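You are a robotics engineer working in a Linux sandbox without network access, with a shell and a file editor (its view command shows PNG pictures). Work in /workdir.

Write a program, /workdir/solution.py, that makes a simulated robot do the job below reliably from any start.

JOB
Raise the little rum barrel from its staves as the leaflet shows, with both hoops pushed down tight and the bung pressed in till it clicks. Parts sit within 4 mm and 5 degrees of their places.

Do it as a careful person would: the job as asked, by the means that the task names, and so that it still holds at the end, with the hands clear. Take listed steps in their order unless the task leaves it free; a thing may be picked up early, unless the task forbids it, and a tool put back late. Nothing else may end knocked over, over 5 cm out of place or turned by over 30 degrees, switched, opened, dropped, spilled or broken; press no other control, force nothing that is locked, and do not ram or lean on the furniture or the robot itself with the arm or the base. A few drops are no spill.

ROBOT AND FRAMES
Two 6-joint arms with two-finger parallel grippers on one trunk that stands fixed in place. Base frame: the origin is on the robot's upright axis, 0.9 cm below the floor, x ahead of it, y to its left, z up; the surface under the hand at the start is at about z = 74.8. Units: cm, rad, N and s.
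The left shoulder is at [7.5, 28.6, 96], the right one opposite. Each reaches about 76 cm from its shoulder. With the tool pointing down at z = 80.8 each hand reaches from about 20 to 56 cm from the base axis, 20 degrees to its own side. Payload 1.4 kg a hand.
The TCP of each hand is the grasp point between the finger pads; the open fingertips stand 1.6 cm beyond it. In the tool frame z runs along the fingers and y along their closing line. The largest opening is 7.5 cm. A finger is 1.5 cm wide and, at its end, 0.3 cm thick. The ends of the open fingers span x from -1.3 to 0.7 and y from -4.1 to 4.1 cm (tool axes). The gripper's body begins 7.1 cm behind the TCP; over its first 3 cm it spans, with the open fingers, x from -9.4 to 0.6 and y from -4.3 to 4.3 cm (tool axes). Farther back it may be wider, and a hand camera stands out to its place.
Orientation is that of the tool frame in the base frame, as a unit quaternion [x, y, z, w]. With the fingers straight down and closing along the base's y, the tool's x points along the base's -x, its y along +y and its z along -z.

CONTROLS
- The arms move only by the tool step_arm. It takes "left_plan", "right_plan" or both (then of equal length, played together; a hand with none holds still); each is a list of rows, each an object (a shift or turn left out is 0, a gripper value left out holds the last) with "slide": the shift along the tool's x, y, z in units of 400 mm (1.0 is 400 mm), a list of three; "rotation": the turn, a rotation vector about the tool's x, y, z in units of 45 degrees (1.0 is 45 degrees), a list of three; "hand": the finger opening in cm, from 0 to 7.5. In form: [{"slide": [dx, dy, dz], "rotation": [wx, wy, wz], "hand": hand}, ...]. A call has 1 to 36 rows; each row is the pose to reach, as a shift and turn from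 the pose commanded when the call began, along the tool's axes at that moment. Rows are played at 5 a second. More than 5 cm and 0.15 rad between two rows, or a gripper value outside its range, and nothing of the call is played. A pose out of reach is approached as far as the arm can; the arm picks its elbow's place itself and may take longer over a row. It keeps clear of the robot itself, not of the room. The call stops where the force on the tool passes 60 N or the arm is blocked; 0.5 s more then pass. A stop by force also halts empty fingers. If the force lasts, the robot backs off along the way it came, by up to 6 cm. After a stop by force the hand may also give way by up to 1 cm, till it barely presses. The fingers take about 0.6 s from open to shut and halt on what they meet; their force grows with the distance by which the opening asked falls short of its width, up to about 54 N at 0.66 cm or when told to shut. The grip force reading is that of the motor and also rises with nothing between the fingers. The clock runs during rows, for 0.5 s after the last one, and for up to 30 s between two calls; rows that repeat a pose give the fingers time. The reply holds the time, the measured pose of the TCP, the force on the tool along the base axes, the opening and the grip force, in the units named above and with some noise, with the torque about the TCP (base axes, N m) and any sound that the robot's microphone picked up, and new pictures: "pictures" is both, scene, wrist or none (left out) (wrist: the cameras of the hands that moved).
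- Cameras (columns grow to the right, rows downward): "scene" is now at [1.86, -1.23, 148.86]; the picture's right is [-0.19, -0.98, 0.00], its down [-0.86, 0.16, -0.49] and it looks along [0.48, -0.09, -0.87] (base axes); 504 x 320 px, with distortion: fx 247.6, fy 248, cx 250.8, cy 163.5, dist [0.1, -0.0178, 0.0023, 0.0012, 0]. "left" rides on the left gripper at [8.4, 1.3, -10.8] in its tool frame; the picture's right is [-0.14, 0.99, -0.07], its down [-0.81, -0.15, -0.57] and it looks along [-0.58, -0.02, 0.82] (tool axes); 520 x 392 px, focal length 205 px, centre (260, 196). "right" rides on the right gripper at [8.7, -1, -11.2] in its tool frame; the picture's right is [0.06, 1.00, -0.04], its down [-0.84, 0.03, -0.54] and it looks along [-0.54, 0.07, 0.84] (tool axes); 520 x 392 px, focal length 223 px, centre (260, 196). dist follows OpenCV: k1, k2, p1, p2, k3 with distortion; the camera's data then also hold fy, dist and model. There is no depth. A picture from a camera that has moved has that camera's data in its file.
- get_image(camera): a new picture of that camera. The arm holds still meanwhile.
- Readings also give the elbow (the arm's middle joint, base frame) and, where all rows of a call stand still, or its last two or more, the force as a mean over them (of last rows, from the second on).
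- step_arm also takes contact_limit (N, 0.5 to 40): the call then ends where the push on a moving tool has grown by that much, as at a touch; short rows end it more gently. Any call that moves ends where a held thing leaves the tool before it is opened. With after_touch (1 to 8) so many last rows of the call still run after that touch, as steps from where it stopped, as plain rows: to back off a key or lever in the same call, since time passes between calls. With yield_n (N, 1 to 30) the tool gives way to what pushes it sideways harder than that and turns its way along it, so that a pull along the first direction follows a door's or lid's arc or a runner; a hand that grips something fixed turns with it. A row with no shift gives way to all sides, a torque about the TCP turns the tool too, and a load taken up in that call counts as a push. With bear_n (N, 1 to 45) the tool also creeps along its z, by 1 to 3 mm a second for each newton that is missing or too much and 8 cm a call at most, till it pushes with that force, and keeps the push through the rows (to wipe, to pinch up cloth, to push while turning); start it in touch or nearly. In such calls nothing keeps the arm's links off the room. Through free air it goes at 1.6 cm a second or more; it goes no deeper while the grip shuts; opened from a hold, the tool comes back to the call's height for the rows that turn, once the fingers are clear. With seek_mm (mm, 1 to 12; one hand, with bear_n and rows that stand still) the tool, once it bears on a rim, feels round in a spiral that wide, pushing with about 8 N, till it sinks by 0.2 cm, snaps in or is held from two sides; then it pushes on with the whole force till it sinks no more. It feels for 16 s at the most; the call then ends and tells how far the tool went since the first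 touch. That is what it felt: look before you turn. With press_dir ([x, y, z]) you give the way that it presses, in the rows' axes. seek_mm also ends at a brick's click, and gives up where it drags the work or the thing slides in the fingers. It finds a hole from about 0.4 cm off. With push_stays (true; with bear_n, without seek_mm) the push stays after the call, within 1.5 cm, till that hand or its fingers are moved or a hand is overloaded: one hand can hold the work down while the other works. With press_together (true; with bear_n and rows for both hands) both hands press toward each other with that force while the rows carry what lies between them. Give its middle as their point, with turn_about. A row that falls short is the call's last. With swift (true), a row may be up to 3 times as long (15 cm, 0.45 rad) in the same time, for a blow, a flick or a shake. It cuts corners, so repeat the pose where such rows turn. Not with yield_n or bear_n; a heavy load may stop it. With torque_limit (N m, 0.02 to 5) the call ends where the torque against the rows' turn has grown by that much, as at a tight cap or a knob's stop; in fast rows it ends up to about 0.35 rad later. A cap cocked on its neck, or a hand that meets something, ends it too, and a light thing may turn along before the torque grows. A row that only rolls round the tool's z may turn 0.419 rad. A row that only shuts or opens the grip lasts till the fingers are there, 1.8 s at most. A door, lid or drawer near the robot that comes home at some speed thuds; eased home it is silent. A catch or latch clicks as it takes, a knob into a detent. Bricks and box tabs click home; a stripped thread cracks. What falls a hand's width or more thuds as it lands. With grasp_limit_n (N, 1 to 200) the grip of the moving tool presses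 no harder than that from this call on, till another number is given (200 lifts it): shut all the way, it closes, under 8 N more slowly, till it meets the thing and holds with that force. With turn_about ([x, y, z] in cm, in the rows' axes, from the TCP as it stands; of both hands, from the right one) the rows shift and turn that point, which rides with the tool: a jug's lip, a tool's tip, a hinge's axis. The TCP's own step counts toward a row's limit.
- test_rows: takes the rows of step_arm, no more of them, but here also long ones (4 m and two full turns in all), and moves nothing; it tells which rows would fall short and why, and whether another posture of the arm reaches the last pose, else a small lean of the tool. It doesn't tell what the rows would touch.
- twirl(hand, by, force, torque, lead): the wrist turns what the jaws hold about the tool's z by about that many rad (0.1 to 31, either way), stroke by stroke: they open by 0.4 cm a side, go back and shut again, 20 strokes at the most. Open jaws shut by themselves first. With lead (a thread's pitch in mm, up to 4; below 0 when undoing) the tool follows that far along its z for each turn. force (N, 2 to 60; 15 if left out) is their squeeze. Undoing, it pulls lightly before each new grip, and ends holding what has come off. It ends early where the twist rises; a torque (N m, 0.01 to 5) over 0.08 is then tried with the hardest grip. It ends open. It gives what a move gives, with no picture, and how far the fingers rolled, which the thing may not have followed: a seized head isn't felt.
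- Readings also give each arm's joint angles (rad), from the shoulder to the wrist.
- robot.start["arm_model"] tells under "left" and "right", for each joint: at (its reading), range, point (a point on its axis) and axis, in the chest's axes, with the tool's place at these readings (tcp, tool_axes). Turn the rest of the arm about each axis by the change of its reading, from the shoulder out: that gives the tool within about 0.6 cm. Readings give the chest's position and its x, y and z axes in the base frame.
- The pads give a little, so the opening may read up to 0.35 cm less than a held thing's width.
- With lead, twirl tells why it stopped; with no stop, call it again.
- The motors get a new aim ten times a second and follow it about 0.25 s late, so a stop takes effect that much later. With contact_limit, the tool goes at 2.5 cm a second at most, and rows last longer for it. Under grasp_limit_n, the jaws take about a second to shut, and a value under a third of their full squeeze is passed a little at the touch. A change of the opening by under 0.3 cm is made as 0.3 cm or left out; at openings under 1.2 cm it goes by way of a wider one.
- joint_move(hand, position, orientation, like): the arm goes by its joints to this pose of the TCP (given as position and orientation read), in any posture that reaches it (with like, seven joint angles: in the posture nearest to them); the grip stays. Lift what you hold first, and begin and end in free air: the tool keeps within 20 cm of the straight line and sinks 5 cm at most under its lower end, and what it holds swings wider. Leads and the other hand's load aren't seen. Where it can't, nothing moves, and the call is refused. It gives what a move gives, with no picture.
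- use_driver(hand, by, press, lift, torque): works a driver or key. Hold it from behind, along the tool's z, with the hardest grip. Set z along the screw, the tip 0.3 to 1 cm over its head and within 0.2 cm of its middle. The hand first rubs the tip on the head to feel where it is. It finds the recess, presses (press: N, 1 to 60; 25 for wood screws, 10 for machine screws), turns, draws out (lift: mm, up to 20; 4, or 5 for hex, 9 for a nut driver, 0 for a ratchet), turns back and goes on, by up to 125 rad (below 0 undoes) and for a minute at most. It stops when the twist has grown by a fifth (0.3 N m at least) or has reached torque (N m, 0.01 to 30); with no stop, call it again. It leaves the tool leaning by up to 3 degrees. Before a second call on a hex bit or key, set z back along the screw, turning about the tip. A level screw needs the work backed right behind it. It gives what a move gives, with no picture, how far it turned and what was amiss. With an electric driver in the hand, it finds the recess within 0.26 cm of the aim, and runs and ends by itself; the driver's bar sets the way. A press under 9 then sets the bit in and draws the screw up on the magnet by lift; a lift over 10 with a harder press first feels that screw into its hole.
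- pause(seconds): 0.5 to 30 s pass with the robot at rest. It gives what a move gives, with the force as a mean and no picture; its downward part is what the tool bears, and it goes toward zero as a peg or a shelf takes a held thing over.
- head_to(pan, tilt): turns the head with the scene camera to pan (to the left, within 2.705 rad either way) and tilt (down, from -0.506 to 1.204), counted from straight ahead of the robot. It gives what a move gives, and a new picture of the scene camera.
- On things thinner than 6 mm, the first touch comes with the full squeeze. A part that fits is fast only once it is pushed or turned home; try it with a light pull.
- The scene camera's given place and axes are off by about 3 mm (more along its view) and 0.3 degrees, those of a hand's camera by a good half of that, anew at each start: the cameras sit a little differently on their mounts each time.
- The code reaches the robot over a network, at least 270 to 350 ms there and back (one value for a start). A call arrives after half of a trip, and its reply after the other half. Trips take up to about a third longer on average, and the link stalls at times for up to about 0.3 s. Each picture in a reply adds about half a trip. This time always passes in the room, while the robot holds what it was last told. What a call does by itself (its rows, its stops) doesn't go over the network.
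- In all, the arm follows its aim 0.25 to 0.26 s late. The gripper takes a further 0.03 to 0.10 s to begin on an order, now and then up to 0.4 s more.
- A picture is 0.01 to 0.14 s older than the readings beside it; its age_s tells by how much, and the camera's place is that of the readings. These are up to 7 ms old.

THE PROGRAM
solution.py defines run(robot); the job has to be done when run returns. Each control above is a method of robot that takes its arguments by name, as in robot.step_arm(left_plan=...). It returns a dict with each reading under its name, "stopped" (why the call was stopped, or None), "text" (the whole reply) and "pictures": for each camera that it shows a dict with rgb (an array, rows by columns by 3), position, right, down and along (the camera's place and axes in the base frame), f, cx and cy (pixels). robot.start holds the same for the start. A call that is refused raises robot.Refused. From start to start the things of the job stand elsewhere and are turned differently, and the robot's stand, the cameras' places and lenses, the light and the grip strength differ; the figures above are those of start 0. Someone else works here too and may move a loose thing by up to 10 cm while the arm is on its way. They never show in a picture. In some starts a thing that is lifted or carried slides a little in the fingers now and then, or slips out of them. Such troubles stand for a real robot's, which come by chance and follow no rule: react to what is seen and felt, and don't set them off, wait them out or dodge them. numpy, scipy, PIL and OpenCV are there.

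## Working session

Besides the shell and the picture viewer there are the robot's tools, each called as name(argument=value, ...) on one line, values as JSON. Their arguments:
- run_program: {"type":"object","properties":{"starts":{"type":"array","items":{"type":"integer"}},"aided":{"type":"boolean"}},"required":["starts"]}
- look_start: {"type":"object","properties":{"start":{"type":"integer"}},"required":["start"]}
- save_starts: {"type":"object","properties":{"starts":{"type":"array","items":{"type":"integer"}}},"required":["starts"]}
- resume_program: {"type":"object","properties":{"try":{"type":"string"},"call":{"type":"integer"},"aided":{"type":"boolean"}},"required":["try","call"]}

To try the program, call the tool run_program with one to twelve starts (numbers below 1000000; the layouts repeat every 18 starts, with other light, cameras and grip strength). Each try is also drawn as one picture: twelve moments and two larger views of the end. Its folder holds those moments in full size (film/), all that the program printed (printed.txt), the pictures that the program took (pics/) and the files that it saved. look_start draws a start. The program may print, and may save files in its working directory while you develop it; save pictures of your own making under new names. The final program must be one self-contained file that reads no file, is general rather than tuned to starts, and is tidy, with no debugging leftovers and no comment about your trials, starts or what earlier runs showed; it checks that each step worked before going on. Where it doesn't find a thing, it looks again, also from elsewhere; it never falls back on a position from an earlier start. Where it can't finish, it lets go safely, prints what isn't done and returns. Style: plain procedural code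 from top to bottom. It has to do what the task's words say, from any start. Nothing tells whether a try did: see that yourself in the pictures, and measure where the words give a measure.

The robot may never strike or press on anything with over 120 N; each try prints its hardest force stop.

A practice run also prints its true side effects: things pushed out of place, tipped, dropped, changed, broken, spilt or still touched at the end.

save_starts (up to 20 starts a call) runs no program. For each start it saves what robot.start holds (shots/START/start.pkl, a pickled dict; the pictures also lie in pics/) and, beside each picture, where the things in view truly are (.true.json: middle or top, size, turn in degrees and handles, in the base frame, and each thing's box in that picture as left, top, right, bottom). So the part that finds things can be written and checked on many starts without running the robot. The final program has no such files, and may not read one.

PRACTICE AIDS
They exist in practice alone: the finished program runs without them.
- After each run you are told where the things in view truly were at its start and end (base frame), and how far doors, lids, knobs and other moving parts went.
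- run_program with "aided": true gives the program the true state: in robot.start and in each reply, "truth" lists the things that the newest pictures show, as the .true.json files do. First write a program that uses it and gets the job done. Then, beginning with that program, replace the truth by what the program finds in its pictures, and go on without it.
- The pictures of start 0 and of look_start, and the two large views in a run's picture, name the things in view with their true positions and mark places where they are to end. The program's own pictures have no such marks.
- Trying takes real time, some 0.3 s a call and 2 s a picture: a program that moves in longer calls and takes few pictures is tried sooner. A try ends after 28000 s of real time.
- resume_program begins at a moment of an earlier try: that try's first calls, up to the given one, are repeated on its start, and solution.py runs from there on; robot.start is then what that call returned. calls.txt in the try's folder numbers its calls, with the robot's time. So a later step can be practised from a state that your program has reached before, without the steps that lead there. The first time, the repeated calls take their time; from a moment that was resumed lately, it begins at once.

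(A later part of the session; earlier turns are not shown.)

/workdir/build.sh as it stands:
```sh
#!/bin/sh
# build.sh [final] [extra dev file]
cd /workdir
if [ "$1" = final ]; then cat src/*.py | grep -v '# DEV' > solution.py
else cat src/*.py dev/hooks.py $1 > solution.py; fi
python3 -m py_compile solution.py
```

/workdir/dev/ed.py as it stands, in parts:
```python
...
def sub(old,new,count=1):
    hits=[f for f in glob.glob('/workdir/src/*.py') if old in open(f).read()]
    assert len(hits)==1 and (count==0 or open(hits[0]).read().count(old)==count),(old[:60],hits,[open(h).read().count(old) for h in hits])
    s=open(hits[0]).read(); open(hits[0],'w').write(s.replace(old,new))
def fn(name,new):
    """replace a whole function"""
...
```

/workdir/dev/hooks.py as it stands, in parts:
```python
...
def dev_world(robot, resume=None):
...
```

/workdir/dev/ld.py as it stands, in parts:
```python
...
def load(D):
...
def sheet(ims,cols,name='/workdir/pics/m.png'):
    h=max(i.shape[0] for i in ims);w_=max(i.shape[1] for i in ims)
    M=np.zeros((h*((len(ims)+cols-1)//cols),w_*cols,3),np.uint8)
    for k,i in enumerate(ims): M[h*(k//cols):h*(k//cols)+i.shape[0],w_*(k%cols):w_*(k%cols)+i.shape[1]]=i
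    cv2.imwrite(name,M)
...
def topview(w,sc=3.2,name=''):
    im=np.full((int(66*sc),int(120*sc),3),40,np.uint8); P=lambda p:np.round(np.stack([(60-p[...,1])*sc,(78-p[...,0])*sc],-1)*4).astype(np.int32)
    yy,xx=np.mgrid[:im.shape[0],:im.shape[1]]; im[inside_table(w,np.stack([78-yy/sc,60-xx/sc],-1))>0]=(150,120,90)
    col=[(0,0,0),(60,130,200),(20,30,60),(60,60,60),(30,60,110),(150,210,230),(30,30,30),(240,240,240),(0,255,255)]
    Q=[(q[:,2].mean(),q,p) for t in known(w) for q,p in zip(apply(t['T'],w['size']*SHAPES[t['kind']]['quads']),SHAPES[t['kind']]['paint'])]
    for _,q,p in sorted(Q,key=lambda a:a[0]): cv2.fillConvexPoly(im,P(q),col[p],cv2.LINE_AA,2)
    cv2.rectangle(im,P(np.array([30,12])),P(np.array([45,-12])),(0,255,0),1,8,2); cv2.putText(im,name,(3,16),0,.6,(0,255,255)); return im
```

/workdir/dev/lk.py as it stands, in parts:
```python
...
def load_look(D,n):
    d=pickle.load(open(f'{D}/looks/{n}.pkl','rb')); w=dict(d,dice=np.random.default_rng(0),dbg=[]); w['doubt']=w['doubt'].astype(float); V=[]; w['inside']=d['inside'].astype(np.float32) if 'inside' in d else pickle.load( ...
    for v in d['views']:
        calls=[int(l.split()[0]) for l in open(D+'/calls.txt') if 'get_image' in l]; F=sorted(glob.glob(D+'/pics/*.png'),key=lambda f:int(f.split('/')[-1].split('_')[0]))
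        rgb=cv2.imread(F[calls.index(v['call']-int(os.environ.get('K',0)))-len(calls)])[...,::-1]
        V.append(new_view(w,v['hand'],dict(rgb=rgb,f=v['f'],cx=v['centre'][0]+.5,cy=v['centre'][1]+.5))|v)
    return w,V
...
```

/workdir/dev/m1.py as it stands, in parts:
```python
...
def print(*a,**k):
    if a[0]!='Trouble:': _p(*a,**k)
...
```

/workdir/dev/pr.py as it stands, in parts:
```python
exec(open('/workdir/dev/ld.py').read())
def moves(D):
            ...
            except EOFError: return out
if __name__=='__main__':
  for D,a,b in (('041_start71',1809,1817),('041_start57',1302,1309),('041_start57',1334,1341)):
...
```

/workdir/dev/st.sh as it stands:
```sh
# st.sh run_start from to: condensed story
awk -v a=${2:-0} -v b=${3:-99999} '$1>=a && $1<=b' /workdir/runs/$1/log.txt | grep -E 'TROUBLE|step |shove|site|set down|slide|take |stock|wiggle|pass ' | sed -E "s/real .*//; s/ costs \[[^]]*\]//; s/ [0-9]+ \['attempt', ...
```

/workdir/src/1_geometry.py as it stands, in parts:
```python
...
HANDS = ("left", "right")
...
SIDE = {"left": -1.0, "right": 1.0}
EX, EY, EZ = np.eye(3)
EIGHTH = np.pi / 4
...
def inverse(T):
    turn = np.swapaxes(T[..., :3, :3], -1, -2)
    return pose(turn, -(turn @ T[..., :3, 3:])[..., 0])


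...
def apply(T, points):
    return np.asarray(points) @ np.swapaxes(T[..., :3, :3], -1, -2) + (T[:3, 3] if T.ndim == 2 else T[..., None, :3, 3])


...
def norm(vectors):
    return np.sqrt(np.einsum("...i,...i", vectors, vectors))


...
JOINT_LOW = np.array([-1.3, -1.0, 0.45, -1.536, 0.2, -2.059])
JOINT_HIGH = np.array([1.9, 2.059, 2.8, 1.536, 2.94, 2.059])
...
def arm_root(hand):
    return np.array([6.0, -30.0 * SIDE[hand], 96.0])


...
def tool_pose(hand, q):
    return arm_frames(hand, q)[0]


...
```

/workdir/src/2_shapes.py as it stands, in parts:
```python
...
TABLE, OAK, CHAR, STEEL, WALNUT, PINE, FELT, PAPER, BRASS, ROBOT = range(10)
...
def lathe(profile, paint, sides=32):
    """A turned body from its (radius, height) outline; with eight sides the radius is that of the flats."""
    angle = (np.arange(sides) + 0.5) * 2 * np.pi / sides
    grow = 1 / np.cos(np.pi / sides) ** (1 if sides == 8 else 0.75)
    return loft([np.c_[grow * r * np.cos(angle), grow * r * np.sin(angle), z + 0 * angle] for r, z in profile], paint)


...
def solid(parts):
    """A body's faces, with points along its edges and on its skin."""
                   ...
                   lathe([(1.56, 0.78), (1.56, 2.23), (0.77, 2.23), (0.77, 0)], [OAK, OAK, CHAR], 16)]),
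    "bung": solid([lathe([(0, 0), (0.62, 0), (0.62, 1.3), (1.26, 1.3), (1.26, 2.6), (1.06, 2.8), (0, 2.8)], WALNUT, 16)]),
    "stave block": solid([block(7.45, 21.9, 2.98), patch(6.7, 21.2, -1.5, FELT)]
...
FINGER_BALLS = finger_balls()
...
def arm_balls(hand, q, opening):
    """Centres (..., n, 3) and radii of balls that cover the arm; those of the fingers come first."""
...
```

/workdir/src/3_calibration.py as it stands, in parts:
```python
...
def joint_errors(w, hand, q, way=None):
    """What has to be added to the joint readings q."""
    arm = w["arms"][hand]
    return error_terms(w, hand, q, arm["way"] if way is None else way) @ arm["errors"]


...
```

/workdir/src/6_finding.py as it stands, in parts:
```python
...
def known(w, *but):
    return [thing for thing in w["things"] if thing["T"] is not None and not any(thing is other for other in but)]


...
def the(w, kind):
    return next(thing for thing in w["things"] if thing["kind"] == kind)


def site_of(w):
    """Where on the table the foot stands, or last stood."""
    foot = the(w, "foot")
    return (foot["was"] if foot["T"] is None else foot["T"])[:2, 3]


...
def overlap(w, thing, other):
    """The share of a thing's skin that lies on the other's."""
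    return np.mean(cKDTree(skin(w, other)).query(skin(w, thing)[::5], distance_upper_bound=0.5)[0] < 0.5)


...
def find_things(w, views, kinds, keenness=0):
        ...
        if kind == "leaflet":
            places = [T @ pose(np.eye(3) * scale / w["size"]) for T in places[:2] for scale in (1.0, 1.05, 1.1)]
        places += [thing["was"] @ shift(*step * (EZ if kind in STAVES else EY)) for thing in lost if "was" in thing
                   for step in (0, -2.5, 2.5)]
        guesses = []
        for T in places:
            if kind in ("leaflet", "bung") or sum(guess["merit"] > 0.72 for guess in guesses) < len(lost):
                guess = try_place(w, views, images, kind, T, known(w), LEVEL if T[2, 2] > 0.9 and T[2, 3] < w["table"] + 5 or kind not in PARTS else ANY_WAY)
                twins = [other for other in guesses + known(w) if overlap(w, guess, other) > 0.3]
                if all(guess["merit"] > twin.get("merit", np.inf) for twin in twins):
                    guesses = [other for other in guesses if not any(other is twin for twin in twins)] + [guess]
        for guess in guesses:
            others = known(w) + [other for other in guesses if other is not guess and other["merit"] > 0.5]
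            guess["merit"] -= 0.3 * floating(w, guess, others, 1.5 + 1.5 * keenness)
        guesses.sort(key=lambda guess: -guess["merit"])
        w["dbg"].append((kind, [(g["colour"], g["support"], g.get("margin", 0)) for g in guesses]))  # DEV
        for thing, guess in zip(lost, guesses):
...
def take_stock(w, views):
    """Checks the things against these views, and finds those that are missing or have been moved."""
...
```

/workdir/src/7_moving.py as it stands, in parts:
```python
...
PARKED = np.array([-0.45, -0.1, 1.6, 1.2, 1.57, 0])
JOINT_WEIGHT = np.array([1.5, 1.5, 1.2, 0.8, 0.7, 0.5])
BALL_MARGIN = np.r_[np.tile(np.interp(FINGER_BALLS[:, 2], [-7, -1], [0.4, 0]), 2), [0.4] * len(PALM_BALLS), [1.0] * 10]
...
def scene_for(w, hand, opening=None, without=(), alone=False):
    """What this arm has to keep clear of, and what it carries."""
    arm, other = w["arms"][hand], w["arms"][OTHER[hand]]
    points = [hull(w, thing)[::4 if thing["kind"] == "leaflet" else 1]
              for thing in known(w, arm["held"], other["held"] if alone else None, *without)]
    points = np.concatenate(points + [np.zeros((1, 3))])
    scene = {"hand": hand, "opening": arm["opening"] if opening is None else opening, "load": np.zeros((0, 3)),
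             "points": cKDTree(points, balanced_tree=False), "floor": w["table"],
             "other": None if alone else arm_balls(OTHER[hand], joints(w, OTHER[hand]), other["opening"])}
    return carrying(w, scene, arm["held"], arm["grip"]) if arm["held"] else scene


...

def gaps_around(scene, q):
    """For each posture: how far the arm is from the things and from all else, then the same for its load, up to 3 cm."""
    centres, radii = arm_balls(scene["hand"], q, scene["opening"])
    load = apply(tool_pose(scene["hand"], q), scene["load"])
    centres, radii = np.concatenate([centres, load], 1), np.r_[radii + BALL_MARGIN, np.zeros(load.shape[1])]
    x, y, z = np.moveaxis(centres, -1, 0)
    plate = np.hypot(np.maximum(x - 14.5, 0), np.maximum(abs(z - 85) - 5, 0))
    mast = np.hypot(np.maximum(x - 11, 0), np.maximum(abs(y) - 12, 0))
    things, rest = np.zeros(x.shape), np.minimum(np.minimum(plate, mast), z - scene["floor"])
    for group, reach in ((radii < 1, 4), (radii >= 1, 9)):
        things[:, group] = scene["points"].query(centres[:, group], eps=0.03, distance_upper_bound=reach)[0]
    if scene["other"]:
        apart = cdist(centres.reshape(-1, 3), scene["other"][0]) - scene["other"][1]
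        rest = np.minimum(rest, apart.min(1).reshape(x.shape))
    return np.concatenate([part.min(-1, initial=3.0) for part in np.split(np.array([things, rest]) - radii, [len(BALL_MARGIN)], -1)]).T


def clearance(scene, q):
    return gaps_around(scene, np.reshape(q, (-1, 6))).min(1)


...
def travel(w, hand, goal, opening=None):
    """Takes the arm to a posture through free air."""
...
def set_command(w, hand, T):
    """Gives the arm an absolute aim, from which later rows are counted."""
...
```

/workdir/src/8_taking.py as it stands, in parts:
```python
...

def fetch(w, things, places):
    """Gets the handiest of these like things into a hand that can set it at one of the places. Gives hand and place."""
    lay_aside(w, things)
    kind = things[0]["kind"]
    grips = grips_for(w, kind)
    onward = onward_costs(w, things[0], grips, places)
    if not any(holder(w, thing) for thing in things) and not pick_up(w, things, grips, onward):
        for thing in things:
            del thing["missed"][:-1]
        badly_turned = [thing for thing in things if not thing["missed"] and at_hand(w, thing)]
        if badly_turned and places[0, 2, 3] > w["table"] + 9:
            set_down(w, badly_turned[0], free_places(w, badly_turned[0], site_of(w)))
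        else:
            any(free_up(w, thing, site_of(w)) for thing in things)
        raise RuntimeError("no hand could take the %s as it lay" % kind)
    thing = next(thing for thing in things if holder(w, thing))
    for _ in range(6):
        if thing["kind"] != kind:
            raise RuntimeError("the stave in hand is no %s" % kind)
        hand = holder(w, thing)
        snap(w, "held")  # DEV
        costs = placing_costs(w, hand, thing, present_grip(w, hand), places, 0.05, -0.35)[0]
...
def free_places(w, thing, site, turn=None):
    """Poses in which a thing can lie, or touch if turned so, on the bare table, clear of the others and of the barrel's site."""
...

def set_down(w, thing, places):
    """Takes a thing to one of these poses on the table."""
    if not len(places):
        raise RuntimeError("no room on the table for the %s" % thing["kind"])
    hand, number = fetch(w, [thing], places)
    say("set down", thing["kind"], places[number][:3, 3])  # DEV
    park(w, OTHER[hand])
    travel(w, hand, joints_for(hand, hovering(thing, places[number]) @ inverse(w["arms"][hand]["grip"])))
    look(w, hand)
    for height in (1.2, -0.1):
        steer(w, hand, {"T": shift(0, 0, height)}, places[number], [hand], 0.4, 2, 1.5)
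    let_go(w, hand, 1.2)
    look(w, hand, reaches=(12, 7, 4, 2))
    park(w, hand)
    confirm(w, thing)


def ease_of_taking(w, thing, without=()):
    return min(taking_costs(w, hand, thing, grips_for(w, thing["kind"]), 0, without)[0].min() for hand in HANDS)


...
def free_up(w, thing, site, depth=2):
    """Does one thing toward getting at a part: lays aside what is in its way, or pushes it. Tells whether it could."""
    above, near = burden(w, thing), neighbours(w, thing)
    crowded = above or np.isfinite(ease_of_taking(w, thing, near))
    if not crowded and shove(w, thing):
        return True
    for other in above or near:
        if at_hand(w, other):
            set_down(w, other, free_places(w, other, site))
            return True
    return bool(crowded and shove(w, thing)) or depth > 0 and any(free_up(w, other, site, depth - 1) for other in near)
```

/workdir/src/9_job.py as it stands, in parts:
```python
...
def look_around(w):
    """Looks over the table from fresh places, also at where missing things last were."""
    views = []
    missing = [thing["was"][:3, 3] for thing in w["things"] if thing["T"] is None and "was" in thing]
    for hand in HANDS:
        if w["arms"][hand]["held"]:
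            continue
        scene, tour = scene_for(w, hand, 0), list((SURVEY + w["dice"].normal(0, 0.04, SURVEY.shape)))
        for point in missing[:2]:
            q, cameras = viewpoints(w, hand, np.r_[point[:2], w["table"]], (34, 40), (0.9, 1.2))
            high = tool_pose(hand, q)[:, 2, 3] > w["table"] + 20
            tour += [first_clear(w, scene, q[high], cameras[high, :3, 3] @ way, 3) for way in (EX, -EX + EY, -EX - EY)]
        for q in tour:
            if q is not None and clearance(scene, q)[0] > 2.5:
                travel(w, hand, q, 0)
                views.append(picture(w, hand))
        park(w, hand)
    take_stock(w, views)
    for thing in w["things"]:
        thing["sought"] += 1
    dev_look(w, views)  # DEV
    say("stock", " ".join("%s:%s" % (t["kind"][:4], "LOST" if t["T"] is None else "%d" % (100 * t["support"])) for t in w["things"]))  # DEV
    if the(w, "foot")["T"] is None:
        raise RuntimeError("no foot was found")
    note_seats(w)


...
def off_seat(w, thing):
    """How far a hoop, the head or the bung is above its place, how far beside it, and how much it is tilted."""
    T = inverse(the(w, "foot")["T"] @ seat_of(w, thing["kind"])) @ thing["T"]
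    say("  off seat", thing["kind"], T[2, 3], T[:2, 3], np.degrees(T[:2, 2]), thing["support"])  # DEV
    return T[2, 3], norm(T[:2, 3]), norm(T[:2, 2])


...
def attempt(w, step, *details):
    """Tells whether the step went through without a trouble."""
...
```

```bash
cd /workdir && grep -h "robot's body" runs/0[34]*/log.txt | grep -v TROUBLE | sed -E 's/ +/ /g' | cut -c1-250 | sort | uniq | head -8; cat > dev/g1.py <<'EOF'
def run(robot):
    w = dev_world(robot); w['table'] = 74.8
    rng = np.random.default_rng(1); out = []
    for hand in HANDS: set_command(w, hand, tool_pose(hand, PARKED))
    for hand, count in (('right', 420), ('left', 120)):
        for base in ([0.3, 0.0, 1.9, 0.8, 1.57, 0], [0.8, 0.1, 1.8, 0.9, 1.57, 0], [-0.4, -0.1, 1.9, 0.9, 1.57, 0]):
            base = np.array(base); set_command(w, hand, tool_pose(hand, base))
            q = rng.uniform(JOINT_LOW + 0.05, JOINT_HIGH - 0.05, (40000, 6)); q[:, 0] = base[0] + rng.uniform(-0.8, 1.0, len(q))
            c, r = arm_balls(hand, q, 7.5)
            ok = ((c[..., 2] - r).min(1) > 73) & ((c[:, :-8, 0] - r[:-8]).min(1) < 12) & (tool_pose(hand, q)[:, 2, 3] < 115) & (tool_pose(hand, q)[:, 2, 2] < 0.2)
            for goal in q[ok][:count // 3]:
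                line = np.linspace(base, goal, 37)[1:]
                rows = [{"slide": (s[:3, 3] / 40).tolist(), "rotation": (Rotation.from_matrix(s[:3, :3]).as_rotvec() / EIGHTH).tolist()} for s in inverse(w['arms'][hand]["command"]) @ tool_pose(hand, line)]
                try: text = w['robot'].test_rows(**{hand + '_plan': rows})['text']
                except robot.Refused as e: text = 'REFUSED %s' % e
                out.append((hand, line, text))
        set_command(w, hand, tool_pose(hand, PARKED))
    pickle.dump(out, open('guard.pkl', 'wb'))
    for o in out[:6]: print(o[2][:400])
EOF
./build.sh dev/g1.py
```

```text
1155 . r [ 19.64 -14.36 81.13] op 0.00 F [ 0 -1 1] e [-16 2 -11 7 7 9] right hand out of reach, approached as far as the arm can: row 31 (row 31: the arm would meet the robot's body; short by 0.4 cm and 0.017 rad) stops so far: 1
1159 . r [ 18.64 -13.79 79.45] op 0.00 F [ 1 -1 1] e [-23 -50 -10 70 2 -18] right hand out of reach, approached as far as the arm can: row 4 (row 4: the arm would meet the robot's body; short by 0.8 cm and 0.0 rad) stops so far: 1
1163 . r [ 23.53 -11.12 81.72] op 7.05 F [ 0 0 -1] e [-60 -2 -27 34 10 27] stops so far: 2 stopped in row 33 (right hand): the arm was blocked (arm near the robot's body); the commanded pose is now the measured one
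1172 . l [44.53 4.19 89.24] op 0.00 F [-1 0 34] e [ 3 -5 15 -27 -20 1] left hand out of reach, approached as far as the arm can: row 8 (row 8: the arm would meet the robot's body; short by 0.0 cm and 0.0 rad)
1269 . r [ 14.3 -23.75 97.73] op 0.00 F [ 1 -2 2] e [ -59 25 -41 -39 10 -148] right hand out of reach, approached as far as the arm can: row 27 (row 27: the arm would meet the robot's body; short by 1.4 cm and 0.07 rad) stops so far: 2
1286 . r [ 25.14 -16.44 81.18] op 6.03 F [-1 0 2] e [ -9 -81 -48 146 4 1] right hand out of reach, approached as far as the arm can: row 1 (row 1: the arm would meet the robot's body; short by 0.6 cm and 0.0 rad) stops so far: 2
1297 . r [48.83 -3.75 90.9 ] op 0.00 F [-7 0 32] e [ 23 1 41 -104 -26 4] right hand out of reach, approached as far as the arm can: row 4 (row 4: the arm would meet the robot's body; short by 0.0 cm and 0.0 rad)
146 . r [ 19.29 -27.03 99.04] op 0.00 F [1 1 0] e [ 8 48 -73 -75 117 -220] right hand out of reach, approached as far as the arm can: row 18 (row 18: the arm would meet the robot's body; short by 1.1 cm and 0.087 rad)
```

run_program(starts=[0], aided=true)

```text
start 0: the program ran to its end; ended at 183 s after 550 calls; force stops 0; side effects: none; picture: runs/042_start0/film.png
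truly, at the start (base frame, cm): barrel foot middle [49.0, -12.4, 77.5], turned -20.0 degrees; tap stave middle [33.8, 2.0, 76.5], turned -154.0 degrees; oak stave middle [66.1, -0.8, 76.5], turned -51.0 degrees; oak stave middle [51.5, 4.9, 79.3], turned -10.0 degrees; oak stave middle [67.4, 15.6, 76.0], turned -107.0 degrees; oak stave middle [29.1, -19.0, 76.0], turned -52.0 degrees; oak stave middle [44.9, -30.8, 84.0], turned -103.0 degrees; oak stave middle [46.4, -49.6, 76.8], turned 63.0 degrees; oak stave middle [61.0, -9.5, 76.3], turned -142.0 degrees; wide hoop middle [42.7, 26.5, 75.7], turned -96.0 degrees; small hoop middle [49.0, -51.5, 75.6], turned 148.0 degrees; barrel head middle [32.7, -9.1, 76.0], turned -89.0 degrees; barrel bung middle [26.5, -44.4, 76.3], turned 42.0 degrees; bung block middle [30.2, -34.6, 75.9], turned -143.0 degrees; stave block middle [48.5, -31.5, 76.5], turned -102.0 degrees; stave block middle [49.0, 4.5, 76.5], turned -100.0 degrees
truly, at the end (base frame, cm): barrel foot middle [49.0, -12.4, 77.5], turned -20.0 degrees; tap stave middle [33.8, 2.0, 76.5], turned -154.0 degrees; oak stave middle [66.1, -0.8, 76.5], turned -51.0 degrees; oak stave middle [51.5, 4.9, 79.3], turned -10.0 degrees; oak stave middle [67.4, 15.6, 76.0], turned -107.0 degrees; oak stave middle [29.1, -19.0, 76.0], turned -52.0 degrees; oak stave middle [44.9, -30.8, 84.0], turned -103.0 degrees; oak stave middle [46.4, -49.6, 76.8], turned 63.0 degrees; oak stave middle [61.0, -9.5, 76.3], turned -142.0 degrees; wide hoop middle [42.7, 26.5, 75.7], turned -96.0 degrees; small hoop middle [49.0, -51.5, 75.6], turned 148.0 degrees; barrel head middle [32.7, -9.1, 76.0], turned -89.0 degrees; barrel bung middle [26.5, -44.4, 76.3], turned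 42.0 degrees; bung block middle [30.2, -34.6, 75.9], turned -143.0 degrees; stave block middle [48.5, -31.5, 76.5], turned -102.0 degrees
every row is in reach
right hand would fall short: row 14, 15, 16, 17, 18, 19, 20, 21, 22, 23, 24, 25, 26, 27, 28, 29, 30, 31, 32, 33, 34, 35, 36 (row 14: the arm would meet the robot's body; short by 1.0 cm and 0.035 rad; no clear posture reaches the last pose from here)
every row is in reach
every row is in reach
every row is in reach
every row is in reach
```

```bash
cd /workdir && cat > dev/g2.py <<'EOF'
exec(open('/workdir/dev/ld.py').read())
G=pickle.load(open('/workdir/runs/042_start0/guard.pkl','rb'))
bad,good=[],[]
from collections import Counter
print(Counter(re.sub(r'.*\(row \d+: ([^;]*);.*',r'\1',t) for _,_,t in G))
for h,line,t in G:
    m=re.search(r'\(row (\d+): the arm would meet the robot',t); m2=re.search(r'\(row (\d+):',t)
    k=int(m2.group(1))-1 if m2 else 36
    good+=[(h,q) for q in line[:k]]
    if m: bad.append((h,line[k]))
def gaps(h,q):
    c,r=arm_balls(h,q,7.5); r=r+BALL_MARGIN; x,y,z=c.T
    plate = np.hypot(np.maximum(x - 14.5, 0), np.maximum(abs(z - 85) - 5, 0))
    mast = np.hypot(np.maximum(x - 11, 0), np.maximum(abs(y) - 12, 0))
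    root=np.hypot(norm(c[:,:2]-arm_root(h)[:2]),np.maximum(z-96,0))
    return c,r,plate-r,mast-r,(root-r)[:-2]
if __name__=='__main__':
  n=2*len(FINGER_BALLS)
  name=lambda k:'fing' if k<n else 'palm%d'%(k-n) if k<n+14 else 'link%d'%(k-n-14)
  rows=[]
  for h,q in bad:
    c,r,p,m,ro=gaps(h,q); rows.append((min(p.min(),m.min()),h,q,p,m,ro,c))
  print(len(bad),np.histogram([r[0] for r in rows],[-9,-1,0,1,1.6,2.5,4,8,30])[0])
  for g,h,q,p,m,ro,c in sorted(rows,key=lambda r:-r[0])[:int(sys.argv[1])]:
    print(h[0],q,'plate %.1f'%p.min(),name(p.argmin()),c[p.argmin()].round(0),'mast %.1f'%m.min(),'root %.1f'%ro.min(),name(ro.argmin()),c[ro.argmin()].round(0))
EOF
python3 dev/g2.py 50 | sed -E 's/ +/ /g'
```

```text
Counter({'every row is in reach': 282, "the arm would meet the robot's body": 239, 'the arm would meet the other arm': 17, 'joint 6 at its end (1 is at the shoulder)': 1, 'joint 3 at its end (1 is at the shoulder)': 1})
239 [103 36 32 43 15 8 2 0]
r [-0.14 -0.87 2.33 1.19 2.58 0.35] plate 10.2 palm13 [ 7. -32. 104.] mast 8.0 root 4.4 palm13 [ 7. -32. 104.]
l [-0.02 -0.71 2.52 0.72 0.59 -0.08] plate 6.0 palm13 [11. 27. 99.] mast 8.1 root 3.7 palm13 [11. 27. 99.]
r [ 0. -0.06 2.35 1.19 2.36 0.45] plate 3.9 fing [ 19. -39. 89.] mast 10.5 root 4.8 palm13 [ 13. -29. 101.]
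r [ 0.03 -0.3 2.43 0.93 2.43 0.51] plate 3.6 palm13 [ 14. -29. 97.] mast 10.7 root 4.5 palm13 [ 14. -29. 97.]
r [ 0.8 -0.72 2.57 0.58 1.64 0.06] plate 3.5 palm13 [ 11. -24. 97.] mast 3.8 root 4.3 palm13 [ 11. -24. 97.]
r [-0.57 -0.37 2.52 1.35 0.75 0.19] plate 3.3 fing [ 16. -23. 93.] mast 6.5 root 6.1 fing [ 13. -29. 97.]
r [ 0.54 -0.14 2.37 1.42 1.99 -0.52] plate 2.9 fing [ 13. -33. 93.] mast 7.4 root 6.4 fing [ 13. -29. 98.]
r [ 0.36 -0.53 2.39 0.98 0.81 -0.3 ] plate 5.7 fing [ 19. -16. 93.] mast 2.8 root 3.9 palm13 [ 11. -28. 101.]
r [-0.22 -0.4 2.54 1.33 2.19 -0.67] plate 2.6 fing [ 7. -40. 93.] mast 8.7 root 5.5 fing [ 10. -35. 97.]
l [-0.63 -0.63 2.39 1.11 1.63 0.18] plate 2.7 fing [14. 41. 93.] mast 2.6 root 4.6 palm13 [ 9. 30. 103.]
r [0.72 0.39 2.4 1. 2.41 0.37] plate 2.4 fing [ 18. -24. 85.] mast 3.3 root 4.4 palm13 [ 12. -25. 96.]
l [ 0.24 -0.35 2.38 1.19 1.73 0.17] plate 2.1 fing [17. 26. 90.] mast 10.9 root 5.5 palm13 [ 9. 28. 104.]
r [ 0.28 -0.69 2.46 1.33 0.98 -1.57] plate 2.1 fing [ 12. -22. 92.] mast 6.3 root 5.9 fing [ 11. -26. 99.]
r [-0.37 0.12 2.44 0.92 1.15 0.14] plate 2.1 fing [ 18. -34. 89.] mast 12.4 root 5.4 palm13 [ 14. -29. 99.]
r [-0.19 -0.48 2.45 1.05 1.78 0.42] plate 2.0 fing [ 17. -38. 90.] mast 8.6 root 4.5 palm13 [ 11. -26. 101.]
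r [ 0.81 -0.57 2.42 0.97 1.55 0.15] plate 1.8 fing [ 14. -14. 92.] mast 1.8 root 4.0 palm13 [ 7. -26. 102.]
r [0.37 0.56 2.27 1.08 2.13 0.34] plate 1.8 fing [ 16. -31. 81.] mast 8.3 root 7.4 palm13 [ 15. -25. 96.]
r [ 0.59 0.5 2.17 0.82 1.2 -0.59] plate 1.7 fing [ 16. -15. 80.] mast 4.7 root 13.2 palm13 [ 22. -26. 90.]
l [-0.67 0.57 2.34 0.83 1.07 0.46] plate 1.7 fing [18. 36. 84.] mast 18.9 root 11.3 fing [18. 35. 83.]
r [ 0.37 0.29 2.5 0.52 0.87 -1.18] plate 1.7 fing [ 17. -19. 84.] mast 6.0 root 13.4 palm13 [ 23. -30. 83.]
r [ 0.65 0.26 2.2 0.82 1.12 -0.51] plate 1.7 fing [ 16. -11. 84.] mast 5.2 root 12.4 palm13 [ 21. -24. 94.]
r [ 0.44 0.59 2.26 0.94 1.89 -0.45] plate 1.7 fing [ 16. -30. 80.] mast 7.3 root 10.2 fing [ 16. -30. 80.]
r [0.09 0.28 2.29 1.05 1.25 0.9 ] plate 1.6 fing [ 16. -22. 85.] mast 8.0 root 12.5 fing [ 19. -25. 90.]
r [ 0.66 0.34 2.16 0.76 0.99 -0.04] plate 1.6 fing [16. -6. 85.] mast 4.4 root 12.4 palm13 [ 17. -19. 95.]
l [ 0.09 0.27 2.33 1.04 1.93 -0.66] plate 1.6 fing [16. 35. 85.] mast 10.2 root 11.3 fing [18. 32. 90.]
l [-0. 0.59 2.18 1.08 1.25 0.44] plate 1.6 fing [16. 26. 82.] mast 11.5 root 10.9 fing [16. 26. 82.]
r [0.03 0.34 2.41 0.85 1.78 0.21] plate 1.6 fing [ 16. -36. 81.] mast 11.1 root 5.3 palm13 [ 14. -28. 95.]
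r [0.57 0.43 2.13 0.99 1.23 0.72] plate 1.6 fing [ 16. -16. 83.] mast 2.0 root 17.2 fing [ 19. -17. 88.]
r [-0.01 0.54 2.32 0.91 2.19 -0.78] plate 1.5 fing [ 16. -41. 83.] mast 13.5 root 13.0 fing [ 19. -36. 87.]
r [-0.21 0.34 2.28 1.05 1.64 -0.36] plate 1.5 fing [ 16. -32. 84.] mast 13.5 root 9.5 palm13 [ 16. -37. 99.]
r [-0.6 0.63 2.29 1.25 0.78 -0.56] plate 1.5 fing [ 17. -34. 85.] mast 15.4 root 6.2 palm13 [ 13. -37. 96.]
r [-0.52 -0.51 2.48 1.08 2.34 0.88] plate 1.5 fing [ 16. -45. 90.] mast 5.1 root 4.9 palm13 [ 14. -30. 96.]
r [-0.66 0.43 2.24 0.91 1.53 0.46] plate 1.4 fing [ 16. -39. 80.] mast 18.0 root 11.6 palm13 [ 21. -34. 95.]
l [ 0.75 0.4 2.31 0.89 1.95 -0.34] plate 1.4 fing [17. 21. 86.] mast 2.9 root 10.1 palm13 [19. 26. 97.]
l [0.19 0.47 2.23 1.08 1.64 0.54] plate 1.4 fing [16. 30. 83.] mast 7.9 root 9.9 fing [16. 30. 83.]
l [-0.51 0.42 2.17 1.14 1.55 0.6 ] plate 1.4 fing [16. 36. 85.] mast 16.9 root 11.4 fing [16. 36. 85.]
r [ 0.24 0.37 2.37 0.83 1.14 -1.26] plate 1.3 fing [ 16. -23. 80.] mast 9.0 root 12.0 fing [ 16. -23. 80.]
l [ 0.04 0.35 2.3 1.11 2.19 -0.1 ] plate 1.3 fing [16. 37. 85.] mast 11.0 root 9.3 palm13 [ 17. 33. 101.]
l [-0.01 0.22 2.31 1.07 1.66 0.58] plate 1.3 fing [16. 32. 85.] mast 9.4 root 9.9 palm13 [17. 23. 99.]
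r [-0.16 0.46 2.16 1.2 1.84 0.96] plate 1.3 fing [ 16. -35. 85.] mast 13.2 root 11.0 fing [ 16. -35. 85.]
r [-0.78 0.31 2.12 1.14 1.45 0.23] plate 1.3 fing [ 17. -44. 91.] mast 17.5 root 11.9 palm13 [ 18. -37. 101.]
r [ 0.67 0.49 2.24 0.89 1.57 -0.72] plate 1.3 fing [ 16. -22. 80.] mast 3.5 root 12.3 fing [ 16. -22. 80.]
r [0.62 0.54 2.22 0.95 1.76 0.05] plate 1.3 fing [ 16. -22. 80.] mast 4.3 root 9.1 palm13 [ 16. -23. 95.]
l [0.41 0.23 2.24 1.04 1.14 0.46] plate 1.3 fing [16. 19. 86.] mast 4.0 root 13.1 palm13 [ 15. 18. 102.]
r [-0.27 0.52 2.29 1.16 0.92 -0.47] plate 1.3 fing [ 16. -26. 82.] mast 11.2 root 6.6 palm13 [ 15. -35. 97.]
l [0.01 0.56 2.27 0.97 1.6 1.37] plate 1.3 fing [16. 26. 80.] mast 11.9 root 10.2 fing [16. 27. 80.]
r [0.49 0.3 2.18 1.08 1.28 0.21] plate 1.3 fing [ 16. -14. 86.] mast 5.0 root 11.2 palm13 [ 16. -20. 101.]
r [ 0.37 0.28 2.31 0.89 1.19 -0.6 ] plate 1.2 fing [ 16. -18. 83.] mast 7.6 root 9.7 palm13 [ 19. -31. 94.]
r [0.24 0.26 2.49 0.69 0.77 1.33] plate 1.2 fing [ 16. -12. 86.] mast 4.7 root 13.6 fing [ 20. -23. 85.]
l [-0.56 -0.04 2.43 0.95 1.41 -1.01] plate 1.2 fing [17. 36. 91.] mast 11.0 root 11.0 fing [17. 36. 92.]
```

```bash
cd /workdir && cat > dev/g3.py <<'EOF'
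__name__='x'
exec(open('/workdir/dev/g2.py').read())
from scipy.optimize import least_squares
def balls(S):
    C=[]
    for h,q in S:
        c,r=arm_balls(h,q,7.5); C.append(c*[1,-SIDE[h],1])
    return np.array(C),r+BALL_MARGIN
B,r=balls(bad); Gd,_=balls(good[::2])
n=2*len(FINGER_BALLS)
grp=np.r_[np.tile(np.where(FINGER_BALLS[:,2]>-2.5,0,1),2),[2]*9,3,3,4,4,5,6,6,6,[7]*7]
def gap(C,p):
    x,y,z=np.moveaxis(C,-1,0)
    plate = np.hypot(np.maximum(x - p[0], 0), np.maximum(z-p[1], 0))
    mast = np.hypot(np.maximum(x - p[2], 0), np.maximum(abs(y) - p[3], 0))
    root=np.hypot(np.hypot(x-p[6],y-30),np.maximum(z-p[4],0))-p[5]+99*(grp==7)
    return (np.minimum(np.minimum(plate,mast),root)-r-p[7:][grp]).min(1)
Gd=Gd[gap(Gd,np.r_[14.5,90,11,12,100,5,6,[0]*8])<5]
for free in (15,7):
    p0=np.r_[14.5,90,11,12,100,5,6,[0]*8]
    f=lambda v:np.r_[2*np.maximum(gap(B,np.r_[v,p0[free:]]),0),0.5*np.minimum(gap(Gd,np.r_[v,p0[free:]]),0),0.2*(v-p0[:free])]
    p=np.r_[least_squares(f,p0[:free],diff_step=1e-3).x,p0[free:]]; print(p.round(1))
    print(' bad',np.histogram(gap(B,p),[-9,-3,-2,-1,0,.5,1,1.6,2.5,4,30])[0],' good',np.histogram(gap(Gd,p),[-9,-3,-2,-1,0,1,2,3])[0])
EOF
python3 dev/g3.py | tail -4
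```

```text
[18.3 91.7 12.9 15.  96.8  7.1  6.6 -0.6 -1.6 -2.4 -4.  -1.6 -3.4 -5.8 -7.5]
 bad [  0   0   4 222  13   0   0   0   0   0]  good [   0    1    3 1487  656  445  411]
[16.  86.1 -2.1  2.  96.1  5.   7.   0.   0.   0.   0.   0.   0.   0.   0. ]
 bad [  4  15  33 149  34   3   1   0   0   0]  good [  7  15  52 145 259 344 333]
```

```bash
cd /workdir && python3 - <<'EOF'
s=open('dev/g3.py').read()
s=s.replace("def gap(C,p):","def sd(a,b): return np.hypot(np.maximum(a,0),np.maximum(b,0))+np.minimum(np.maximum(a,b),0)\ndef gap(C,p):")
s=s.replace("np.hypot(np.maximum(x - p[0], 0), np.maximum(z-p[1], 0))","sd(x-p[0],z-p[1])").replace("np.hypot(np.maximum(x - p[2], 0), np.maximum(abs(y) - p[3], 0))","sd(x-p[2],abs(y)-p[3])").replace("np.hypot(np.hypot(x-p[6],y-30),np.maximum(z-p[4],0))-p[5]","sd(np.hypot(x-p[6],y-30)-p[5],z-p[4])")
open('dev/g3.py','w').write(s)
EOF
python3 dev/g3.py | tail -4
```

```text
[ 20.2  89.8   2.8   6.6 106.   10.2   6.6  -4.3  -4.1  -3.9  -4.2  -3.   -6.6  -6.3  -1.7]
 bad [  8   8  33 126  59   4   1   0   0   0]  good [ 25  14  47  95 254 390 397]
[15.9 85.6 -2.2  2.  99.6  5.3  6.3  0.   0.   0.   0.   0.   0.   0.   0. ]
 bad [  7  22  31 111  59   7   2   0   0   0]  good [ 24  22  64 115 217 343 345]
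```

```bash
cd /workdir && cat >> dev/g3.py <<'EOF'
for p in ([16,88,11,12,100,5.5,6],[16,87,9,10,102,5.5,6],[15.8,86,9,10,102,5.5,6]):
    p=np.r_[p,[0]*8]; print(' bad',np.histogram(gap(B,p),[-19,-3,-2,-1,0,.5,1,1.6,2.5,4,30])[0],' good',np.histogram(gap(Gd,p),[-19,-3,-2,-1,0,1,2,3])[0])
EOF
python3 dev/g3.py | tail -3; cat dev/ed.py; cat dev/mock.py | head -70
```

```text
 bad [71 20 46 80 18  4  0  0  0  0]  good [975 259 346 441 504 571 645]
 bad [59 22 38 97 19  4  0  0  0  0]  good [573 197 250 345 438 474 533]
 bad [57 21 35 83 39  4  0  0  0  0]  good [560 192 250 306 418 482 532]
import glob,re
def sub(old,new,count=1):
    hits=[f for f in glob.glob('/workdir/src/*.py') if old in open(f).read()]
    assert len(hits)==1 and (count==0 or open(hits[0]).read().count(old)==count),(old[:60],hits,[open(h).read().count(old) for h in hits])
    s=open(hits[0]).read(); open(hits[0],'w').write(s.replace(old,new))
def fn(name,new):
    """replace a whole function"""
    for f in glob.glob('/workdir/src/*.py'):
        s=open(f).read(); m=re.search(r'^def %s\(.*?(?=\n\n\n|\n?\Z)'%name,s,re.S|re.M)
        if m:
            s=s[:m.start()]+new.strip('\n')+s[m.end():]
            open(f,'w').write(s if new.strip() else s.replace('\n\n\n\n\n\n','\n\n\n').rstrip('\n')+'\n'); return
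    assert 0,name
exec(open('/workdir/dev/ld.py').read())
# kinematic stand-in: the arms go exactly where they are aimed, looks confirm everything
class Mock:
    class Refused(Exception): pass
    def __init__(s,w): s.w=w; s.rows=0; s.calls=0; s.width=0
    def reply(s,h,q,op=None):
        r=dict(stopped=None,text='',pictures={}); s.calls+=1
        for k,a in s.w['arms'].items():
            T=tool_pose(k,q if k==h else a['read']); r[k+'_position']=T[:3,3]; r[k+'_orientation']=Rotation.from_matrix(T[:3,:3]).as_quat()
            r[k+'_opening']=op if k==h and op is not None else a['opening']; r[k+'_wrist_force']=[0,0,0]
        return r
    def step_arm(s,left_plan=None,right_plan=None,**k):
        h='left' if left_plan else 'right'; rows=left_plan or right_plan; s.rows+=len(rows); op=rows[0].get('hand')
        return s.reply(h,s.w['arms'][h].get('aim',s.w['arms'][h]['read']),s.width if op==0 else op)
    def joint_move(s,hand,position,orientation): return s.reply(hand,joints_for(hand,pose(Rotation.from_quat(orientation).as_matrix(),position)))
def look(w,*hands,**k):
    w['robot'].pics=getattr(w['robot'],'pics',0)+len(hands)
    for t in w['things']: t['shown'],t['support']=100,.9
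    return []
_close=close_on
def close_on(w,hand,thing,grips,number):
    w['robot'].width=grips['width'][number]; _close(w,hand,thing,grips,number); w['robot'].width=0
def lose(thing): pass
def look_around(w): pass
def dev_reply(*a): pass
_say=say
def say(*a):
    if not a[0].startswith((' ','SNAP','seated')) and VERB: _say(*a)
VERB=True
def mock_world(s):
    w,V,th=pickle.load(open(f'/tmp/det{s}.pkl','rb')); w['robot']=Mock(w); w['grips']={}; w['gathered']=0; w['clicked']=False
    for t in w['things']: t['sought']=2; t['missed']=[]
    for h,a in w['arms'].items(): a.update(push=np.zeros(3),trim=np.zeros(3),read=PARKED.copy(),command=tool_pose(h,PARKED),adrift=False)
    return w,th
def inspect(w,thing,*eyes): return look(w,*eyes)
sys.excepthook=lambda t,v,tb: print(t.__name__,v,[(f.name,f.lineno) for f in traceback.extract_tb(tb,99)][-4:])

def find_rivets(w): the(w,'foot')['seat']='foot'
def find_on_barrel(w,thing): thing['T']=the(w,'foot')['T']@seat_of(w,thing['kind'])
def bear(w,hand,push,*poses): glide(w,hand,*poses); return 'snap'
def study_staves(*a): return False
def push_down(w,hand,T,f): w['clicked']=True
```

```bash
cd /workdir && python3 - <<'EOF'
exec(open('/workdir/dev/ed.py').read())
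sub('''    "bung": solid([lathe([(0, 0), (0.62, 0), (0.62, 1.3), (1.26, 1.3), (1.26, 2.6), (1.06, 2.8), (0, 2.8)], WALNUT, 16)]),''',
'''    "bung": solid([lathe([(0, 0), (0.6, 0), (0.72, 0.22), (0.72, 1.3), (1.24, 1.3), (1.27, 2.47), (1.07, 2.82), (0, 2.82)],
                         [OAK] * 3 + [WALNUT] * 4, 16)]),''')
fn('gaps_around','''def body_gaps(points):
    """How far these points are from the room that the robot keeps for its own body: chest plate, mast and shoulders."""
    x, y, z = np.moveaxis(points, -1, 0)
    beyond = np.array([[x - 16, x - 10, np.hypot(x - 6, abs(y) - 30) - 5.5], [z - 88, abs(y) - 11, z - 100]]).clip(0)
    return np.hypot(*beyond).min(0)


def gaps_around(scene, q):
    """For each posture: how far the arm is from the things and from all else, then the same for its load, up to 3 cm."""
    centres, radii = arm_balls(scene["hand"], q, scene["opening"])
    load = apply(tool_pose(scene["hand"], q), scene["load"])
    centres, radii = np.concatenate([centres, load], 1), np.r_[radii + BALL_MARGIN, np.zeros(load.shape[1])]
    things, rest = np.zeros(centres.shape[:2]), centres[..., 2] - scene["floor"]
    as_read = np.concatenate([arm_balls(scene["hand"], q - scene["misread"], 7.5)[0], load], 1)
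    rest = np.minimum(rest, body_gaps(np.array([centres + 1.5 * EX, as_read])).min(0))
    for group, reach in ((radii < 1, 4), (radii >= 1, 9)):
        things[:, group] = scene["points"].query(centres[:, group], eps=0.03, distance_upper_bound=reach)[0]
    if scene["other"]:
        apart = cdist(centres.reshape(-1, 3), scene["other"][0]) - scene["other"][1]
        rest = np.minimum(rest, apart.min(1).reshape(rest.shape))
    return np.concatenate([part.min(-1, initial=3.0) for part in np.split(np.array([things, rest]) - radii, [len(BALL_MARGIN)], -1)]).T
''')
sub('''"floor": w["table"],
''','''"floor": w["table"], "misread": joint_errors(w, hand, DRAWN_IN),
''')
sub('''JOINT_WEIGHT = np.array(''','''DRAWN_IN = np.array([0.3, 0.25, 2.25, 0.95, 1.57, 0])
JOINT_WEIGHT = np.array(''')
sub('''            if q is not None and clearance(scene, q)[0] > 2.5:
                travel(w, hand, q, 0)
''','''            if q is not None and clearance(scene, q)[0] > 2.5 and attempt(w, travel, hand, q, 0):
''')
sub('def fetch(w, things, places):\n    """Gets the handiest of these like things into a hand that can set it at one of the places. Gives hand and place."""','def fetch(w, things, places, depth=3):\n    """Gets the handiest of these like things into a hand that can set it at one of the places. Gives hand and place.\n    Where none can be taken, works toward that, through at most depth things that are in each other\'s way."""')
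sub('''            set_down(w, badly_turned[0], free_places(w, badly_turned[0], site_of(w)))
        else:
            any(free_up(w, thing, site_of(w)) for thing in things)''','''            set_down(w, badly_turned[0], free_places(w, badly_turned[0], site_of(w)))
        elif depth:
            any(free_up(w, thing, site_of(w), depth - 1) for thing in things)''')
sub('def set_down(w, thing, places):','def set_down(w, thing, places, depth=3):')
sub('hand, number = fetch(w, [thing], places)\n','hand, number = fetch(w, [thing], places, depth)\n')
sub('set_down(w, other, free_places(w, other, site))','set_down(w, other, free_places(w, other, site), depth)')
sub('''if overlap(w, guess, other) > 0.3]''','''if overlap(w, guess, other) > 0.3 and other.get("seat") != "head"]''')
EOF
for s in 17 71 8 26 44 62; do f=$(ls -d runs/0*_start$s | tail -1); python3 - <<EOF
import pickle
try:
    s,t=pickle.load(open('$f/start.pkl','rb')); print('$f',[(x['name'],x.get('middle') or x.get('center') or x, x.get('size')) for x in t if 'bung' in x['name']])
except Exception as e: print('$f',e)
EOF
done | cut -c1-400; cat dev/ld.py | head -50; cat dev/all.sh dev/det.sh; ls /tmp/det*.pkl | wc -l
```

```text
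runs/010_start17 [Errno 2] No such file or directory: 'runs/010_start17/start.pkl'
runs/041_start71 [('barrel bung', {'name': 'barrel bung', 'centre': [33.9, -27.3, 75.1], 'size': [2.8, 2.8, 3.1], 'yaw': -112.0, 'tilt': 90, 'foot_top_z': [73.1, 77.0]}, [2.8, 2.8, 3.1]), ('bung block', {'name': 'bung block', 'centre': [36.6, -34.4, 74.9], 'size': [6.4, 6.4, 2.3], 'yaw': -102.0, 'tilt': 0, 'foot_top_z': [73.7, 76.0]}, [6.4, 6.4, 2.3])]
runs/010_start8 [Errno 2] No such file or directory: 'runs/010_start8/start.pkl'
runs/039_start26 [('bung block', {'name': 'bung block', 'centre': [47.6, -23.9, 75.6], 'size': [5.7, 5.7, 2.1], 'yaw': -135.0, 'tilt': 0, 'foot_top_z': [74.6, 76.7]}, [5.7, 5.7, 2.1])]
runs/040_start44 [('bung block', {'name': 'bung block', 'centre': [47.6, -23.9, 75.6], 'size': [5.7, 5.7, 2.1], 'yaw': -135.0, 'tilt': 0, 'foot_top_z': [74.6, 76.7]}, [5.7, 5.7, 2.1])]
runs/041_start62 [('bung block', {'name': 'bung block', 'centre': [47.6, -23.9, 75.6], 'size': [5.7, 5.7, 2.1], 'yaw': -135.0, 'tilt': 0, 'foot_top_z': [74.6, 76.7]}, [5.7, 5.7, 2.1])]
import glob,pickle,sys,time,types
for _f in sorted(glob.glob('/workdir/src/*.py'))+['/workdir/dev/hooks.py']: exec(compile(open(_f).read(),_f,'exec'))
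np.set_printoptions(precision=2,suppress=True,linewidth=170)
def load(D):
    st,log=pickle.load(open(f'/workdir/runs/{D}/log.pkl','rb'))
    w=new_world(types.SimpleNamespace(start=st)); views=[]; th={}
    for l in log:
        note_readings(w,l['r'])
        if l['r'].get('pictures'):
            views.append(new_view(w,l['h'],l['r']['pictures'][l['h']]))
            for t in l['r']['truth']: th[t['name'],tuple(t['centre'])]=t
    return w,views,list(th.values())
SS=[0,1,2,5,8,9,11,12,13,14,16,17]
def overlay(w,view,things,sc=3,crop=None,reach=2):
    im=cv2.resize(view['rgb'][...,::-1],None,fx=sc,fy=sc,interpolation=cv2.INTER_CUBIC); F=faces_in_view(w,view,things)
    for t in things:
        m=edge_matches(w,view,F,t,reach)
        if m:
            ok=(m['quality']*(abs(m['offset'])<1)).max(1)>.15
            for p,o in zip(m['spots'],ok): cv2.circle(im,tuple(np.round(((p+.5)*sc-.5)*4).astype(int)),4,(0,255,0) if o else (255,0,255),-1,cv2.LINE_8,2)
    if crop is not None:
        c=pixels(view,apply(inverse(view['T']),crop[0]))*sc; im=cv2.getRectSubPix(im,crop[1],tuple(np.round(c)+.5))
    return im
def sheet(ims,cols,name='/workdir/pics/m.png'):
    h=max(i.shape[0] for i in ims);w_=max(i.shape[1] for i in ims)
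    M=np.zeros((h*((len(ims)+cols-1)//cols),w_*cols,3),np.uint8)
    for k,i in enumerate(ims): M[h*(k//cols):h*(k//cols)+i.shape[0],w_*(k%cols):w_*(k%cols)+i.shape[1]]=i
    cv2.imwrite(name,M)
KIND={'barrel foot':'foot','barrel head':'head','barrel bung':'bung'}
def from_truth(w,t):
    k=KIND.get(t['name'],t['name']); c=np.array(t['centre']); y=np.radians(t['yaw']); s=w['size']
    if k=='leaflet': return []
    if k.endswith('stave'):
        return [dict(kind=k,T=shift(*c)@spin(EZ,y+np.pi/2+f)@spin(EY,np.pi/2)@spin(EZ,r)@shift(0.6*s-(1.75*s if k[0]=='t' else 0))) for f in (0,np.pi) for r in ([0] if k[0]=='o' else [np.pi])]
    if k in ('foot','head','bung','wide hoop','small hoop'): c[2]=t['foot_top_z'][0]
    return [dict(kind=k,T=shift(*c)@spin(EZ,y))]
def topview(w,sc=3.2,name=''):
    im=np.full((int(66*sc),int(120*sc),3),40,np.uint8); P=lambda p:np.round(np.stack([(60-p[...,1])*sc,(78-p[...,0])*sc],-1)*4).astype(np.int32)
    yy,xx=np.mgrid[:im.shape[0],:im.shape[1]]; im[inside_table(w,np.stack([78-yy/sc,60-xx/sc],-1))>0]=(150,120,90)
    col=[(0,0,0),(60,130,200),(20,30,60),(60,60,60),(30,60,110),(150,210,230),(30,30,30),(240,240,240),(0,255,255)]
    Q=[(q[:,2].mean(),q,p) for t in known(w) for q,p in zip(apply(t['T'],w['size']*SHAPES[t['kind']]['quads']),SHAPES[t['kind']]['paint'])]
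    for _,q,p in sorted(Q,key=lambda a:a[0]): cv2.fillConvexPoly(im,P(q),col[p],cv2.LINE_AA,2)
    cv2.rectangle(im,P(np.array([30,12])),P(np.array([45,-12])),(0,255,0),1,8,2); cv2.putText(im,name,(3,16),0,.6,(0,255,255)); return im
cd /workdir; python3 $1 $2 0 1 2 3 4 5 6 7 8 > /tmp/a.txt 2>&1 & python3 $1 $2 9 10 11 12 13 14 15 16 17 >/tmp/b.txt 2>&1; wait; cat /tmp/a.txt /tmp/b.txt
# det.sh mode [starts]
cd /workdir; m=$1; shift; L=${*:-$(seq 0 17) $(ls runs | sed 's/.*start//' | sort -nu | awk '$1>17')}
echo $L | tr ' ' '\n' | xargs -P2 -n3 python3 dev/t7.py $m 2>&1 | sort -n -s -k1,1
26
```

```bash
cd /workdir && sh dev/st.sh 041_start62 1500 9999 200 | tail -12; cat > dev/t20.py <<'EOF'
__name__='x'
exec(open('/workdir/dev/lk.py').read())
D='/workdir/runs/041_start62'
n=[int(l.split()[0]) for l in open(D+'/log.txt') if 'SNAP step bung' in l][0]
ims=[]
for k in (38,n):
    w=pickle.load(open(D+'/snap%d.pkl'%k,'rb')); w['grips']={}; ims.append(topview(w,6,str(k)))
    t=the(w,'bung'); print(t['T'][:3,2:], ease_of_taking(w,t), w['table'])
    for o in known(w):
        if o['kind'] in('stave block','leaflet'): print(o['kind'],o['T'][:3].round(2).tolist())
sheet(ims,2)
w,V=load_look('/workdir/runs/041_start71',1886); take_stock(w,V); t=the(w,'bung'); print(t['T'] is not None and off_seat(w,t))
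EOF
python3 dev/t20.py
```

```text
1519 stock foot:88 stav:85 stav:95 head:80 o69 o59 o65 o69 o57 o43 tap :60 o75 bung:95 wide:91 smal:91 bung:90
1519 TROUBLE no hand could take the bung as it lay ['fit_bung insert_bung bring fetch']
1519 SNAP step bung 
1519 TROUBLE no hand could take the bung as it lay ['fit_bung insert_bung bring fetch']
1519 SNAP step bung 
1562 stock foot:87 stav:88 stav:93 head:79 o69 o61 o63 o72 o54 o54 tap :64 o76 bung:95 wide:85 smal:89 bung:91
1562 TROUBLE no hand could take the bung as it lay ['fit_bung insert_bung bring fetch']
1562 SNAP step bung 
1562 TROUBLE no hand could take the bung as it lay ['fit_bung insert_bung bring fetch']
[[ 0.01 70.32]
 [ 0.01 -5.89]
 [ 1.   74.65]] 9.886996230816896 74.78963880146618
leaflet [[1.11, -0.22, 0.0, 73.38], [0.22, 1.11, -0.02, 14.71], [0.0, 0.02, 1.13, 75.08]]
stave block [[-0.0, 0.97, 0.22, 55.01], [0.01, 0.22, -0.97, -7.32], [-1.0, -0.0, -0.01, 78.28]]
stave block [[0.2, 0.98, 0.0, 47.3], [-0.98, 0.2, 0.01, 25.91], [0.01, -0.0, 1.0, 76.31]]
[[-0.   70.35]
 [ 0.01 -5.91]
 [ 1.   74.67]] 8.167372801874482 74.78963880146618
leaflet [[1.11, -0.22, 0.0, 73.38], [0.22, 1.11, -0.02, 14.71], [0.0, 0.02, 1.13, 75.08]]
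stave block [[-0.0, 0.97, 0.23, 55.02], [0.02, 0.23, -0.97, -7.34], [-1.0, 0.0, -0.02, 78.33]]
stave block [[0.2, 0.98, -0.0, 47.28], [-0.98, 0.2, -0.0, 25.88], [-0.0, 0.0, 1.0, 76.28]]
0   off seat bung 0.62 [0.08 0.01] [-10.42   2.99] 0.66
(np.float64(0.6189757828757507), np.float64(0.0791419930056174), np.float64(0.18921929943439425))
```

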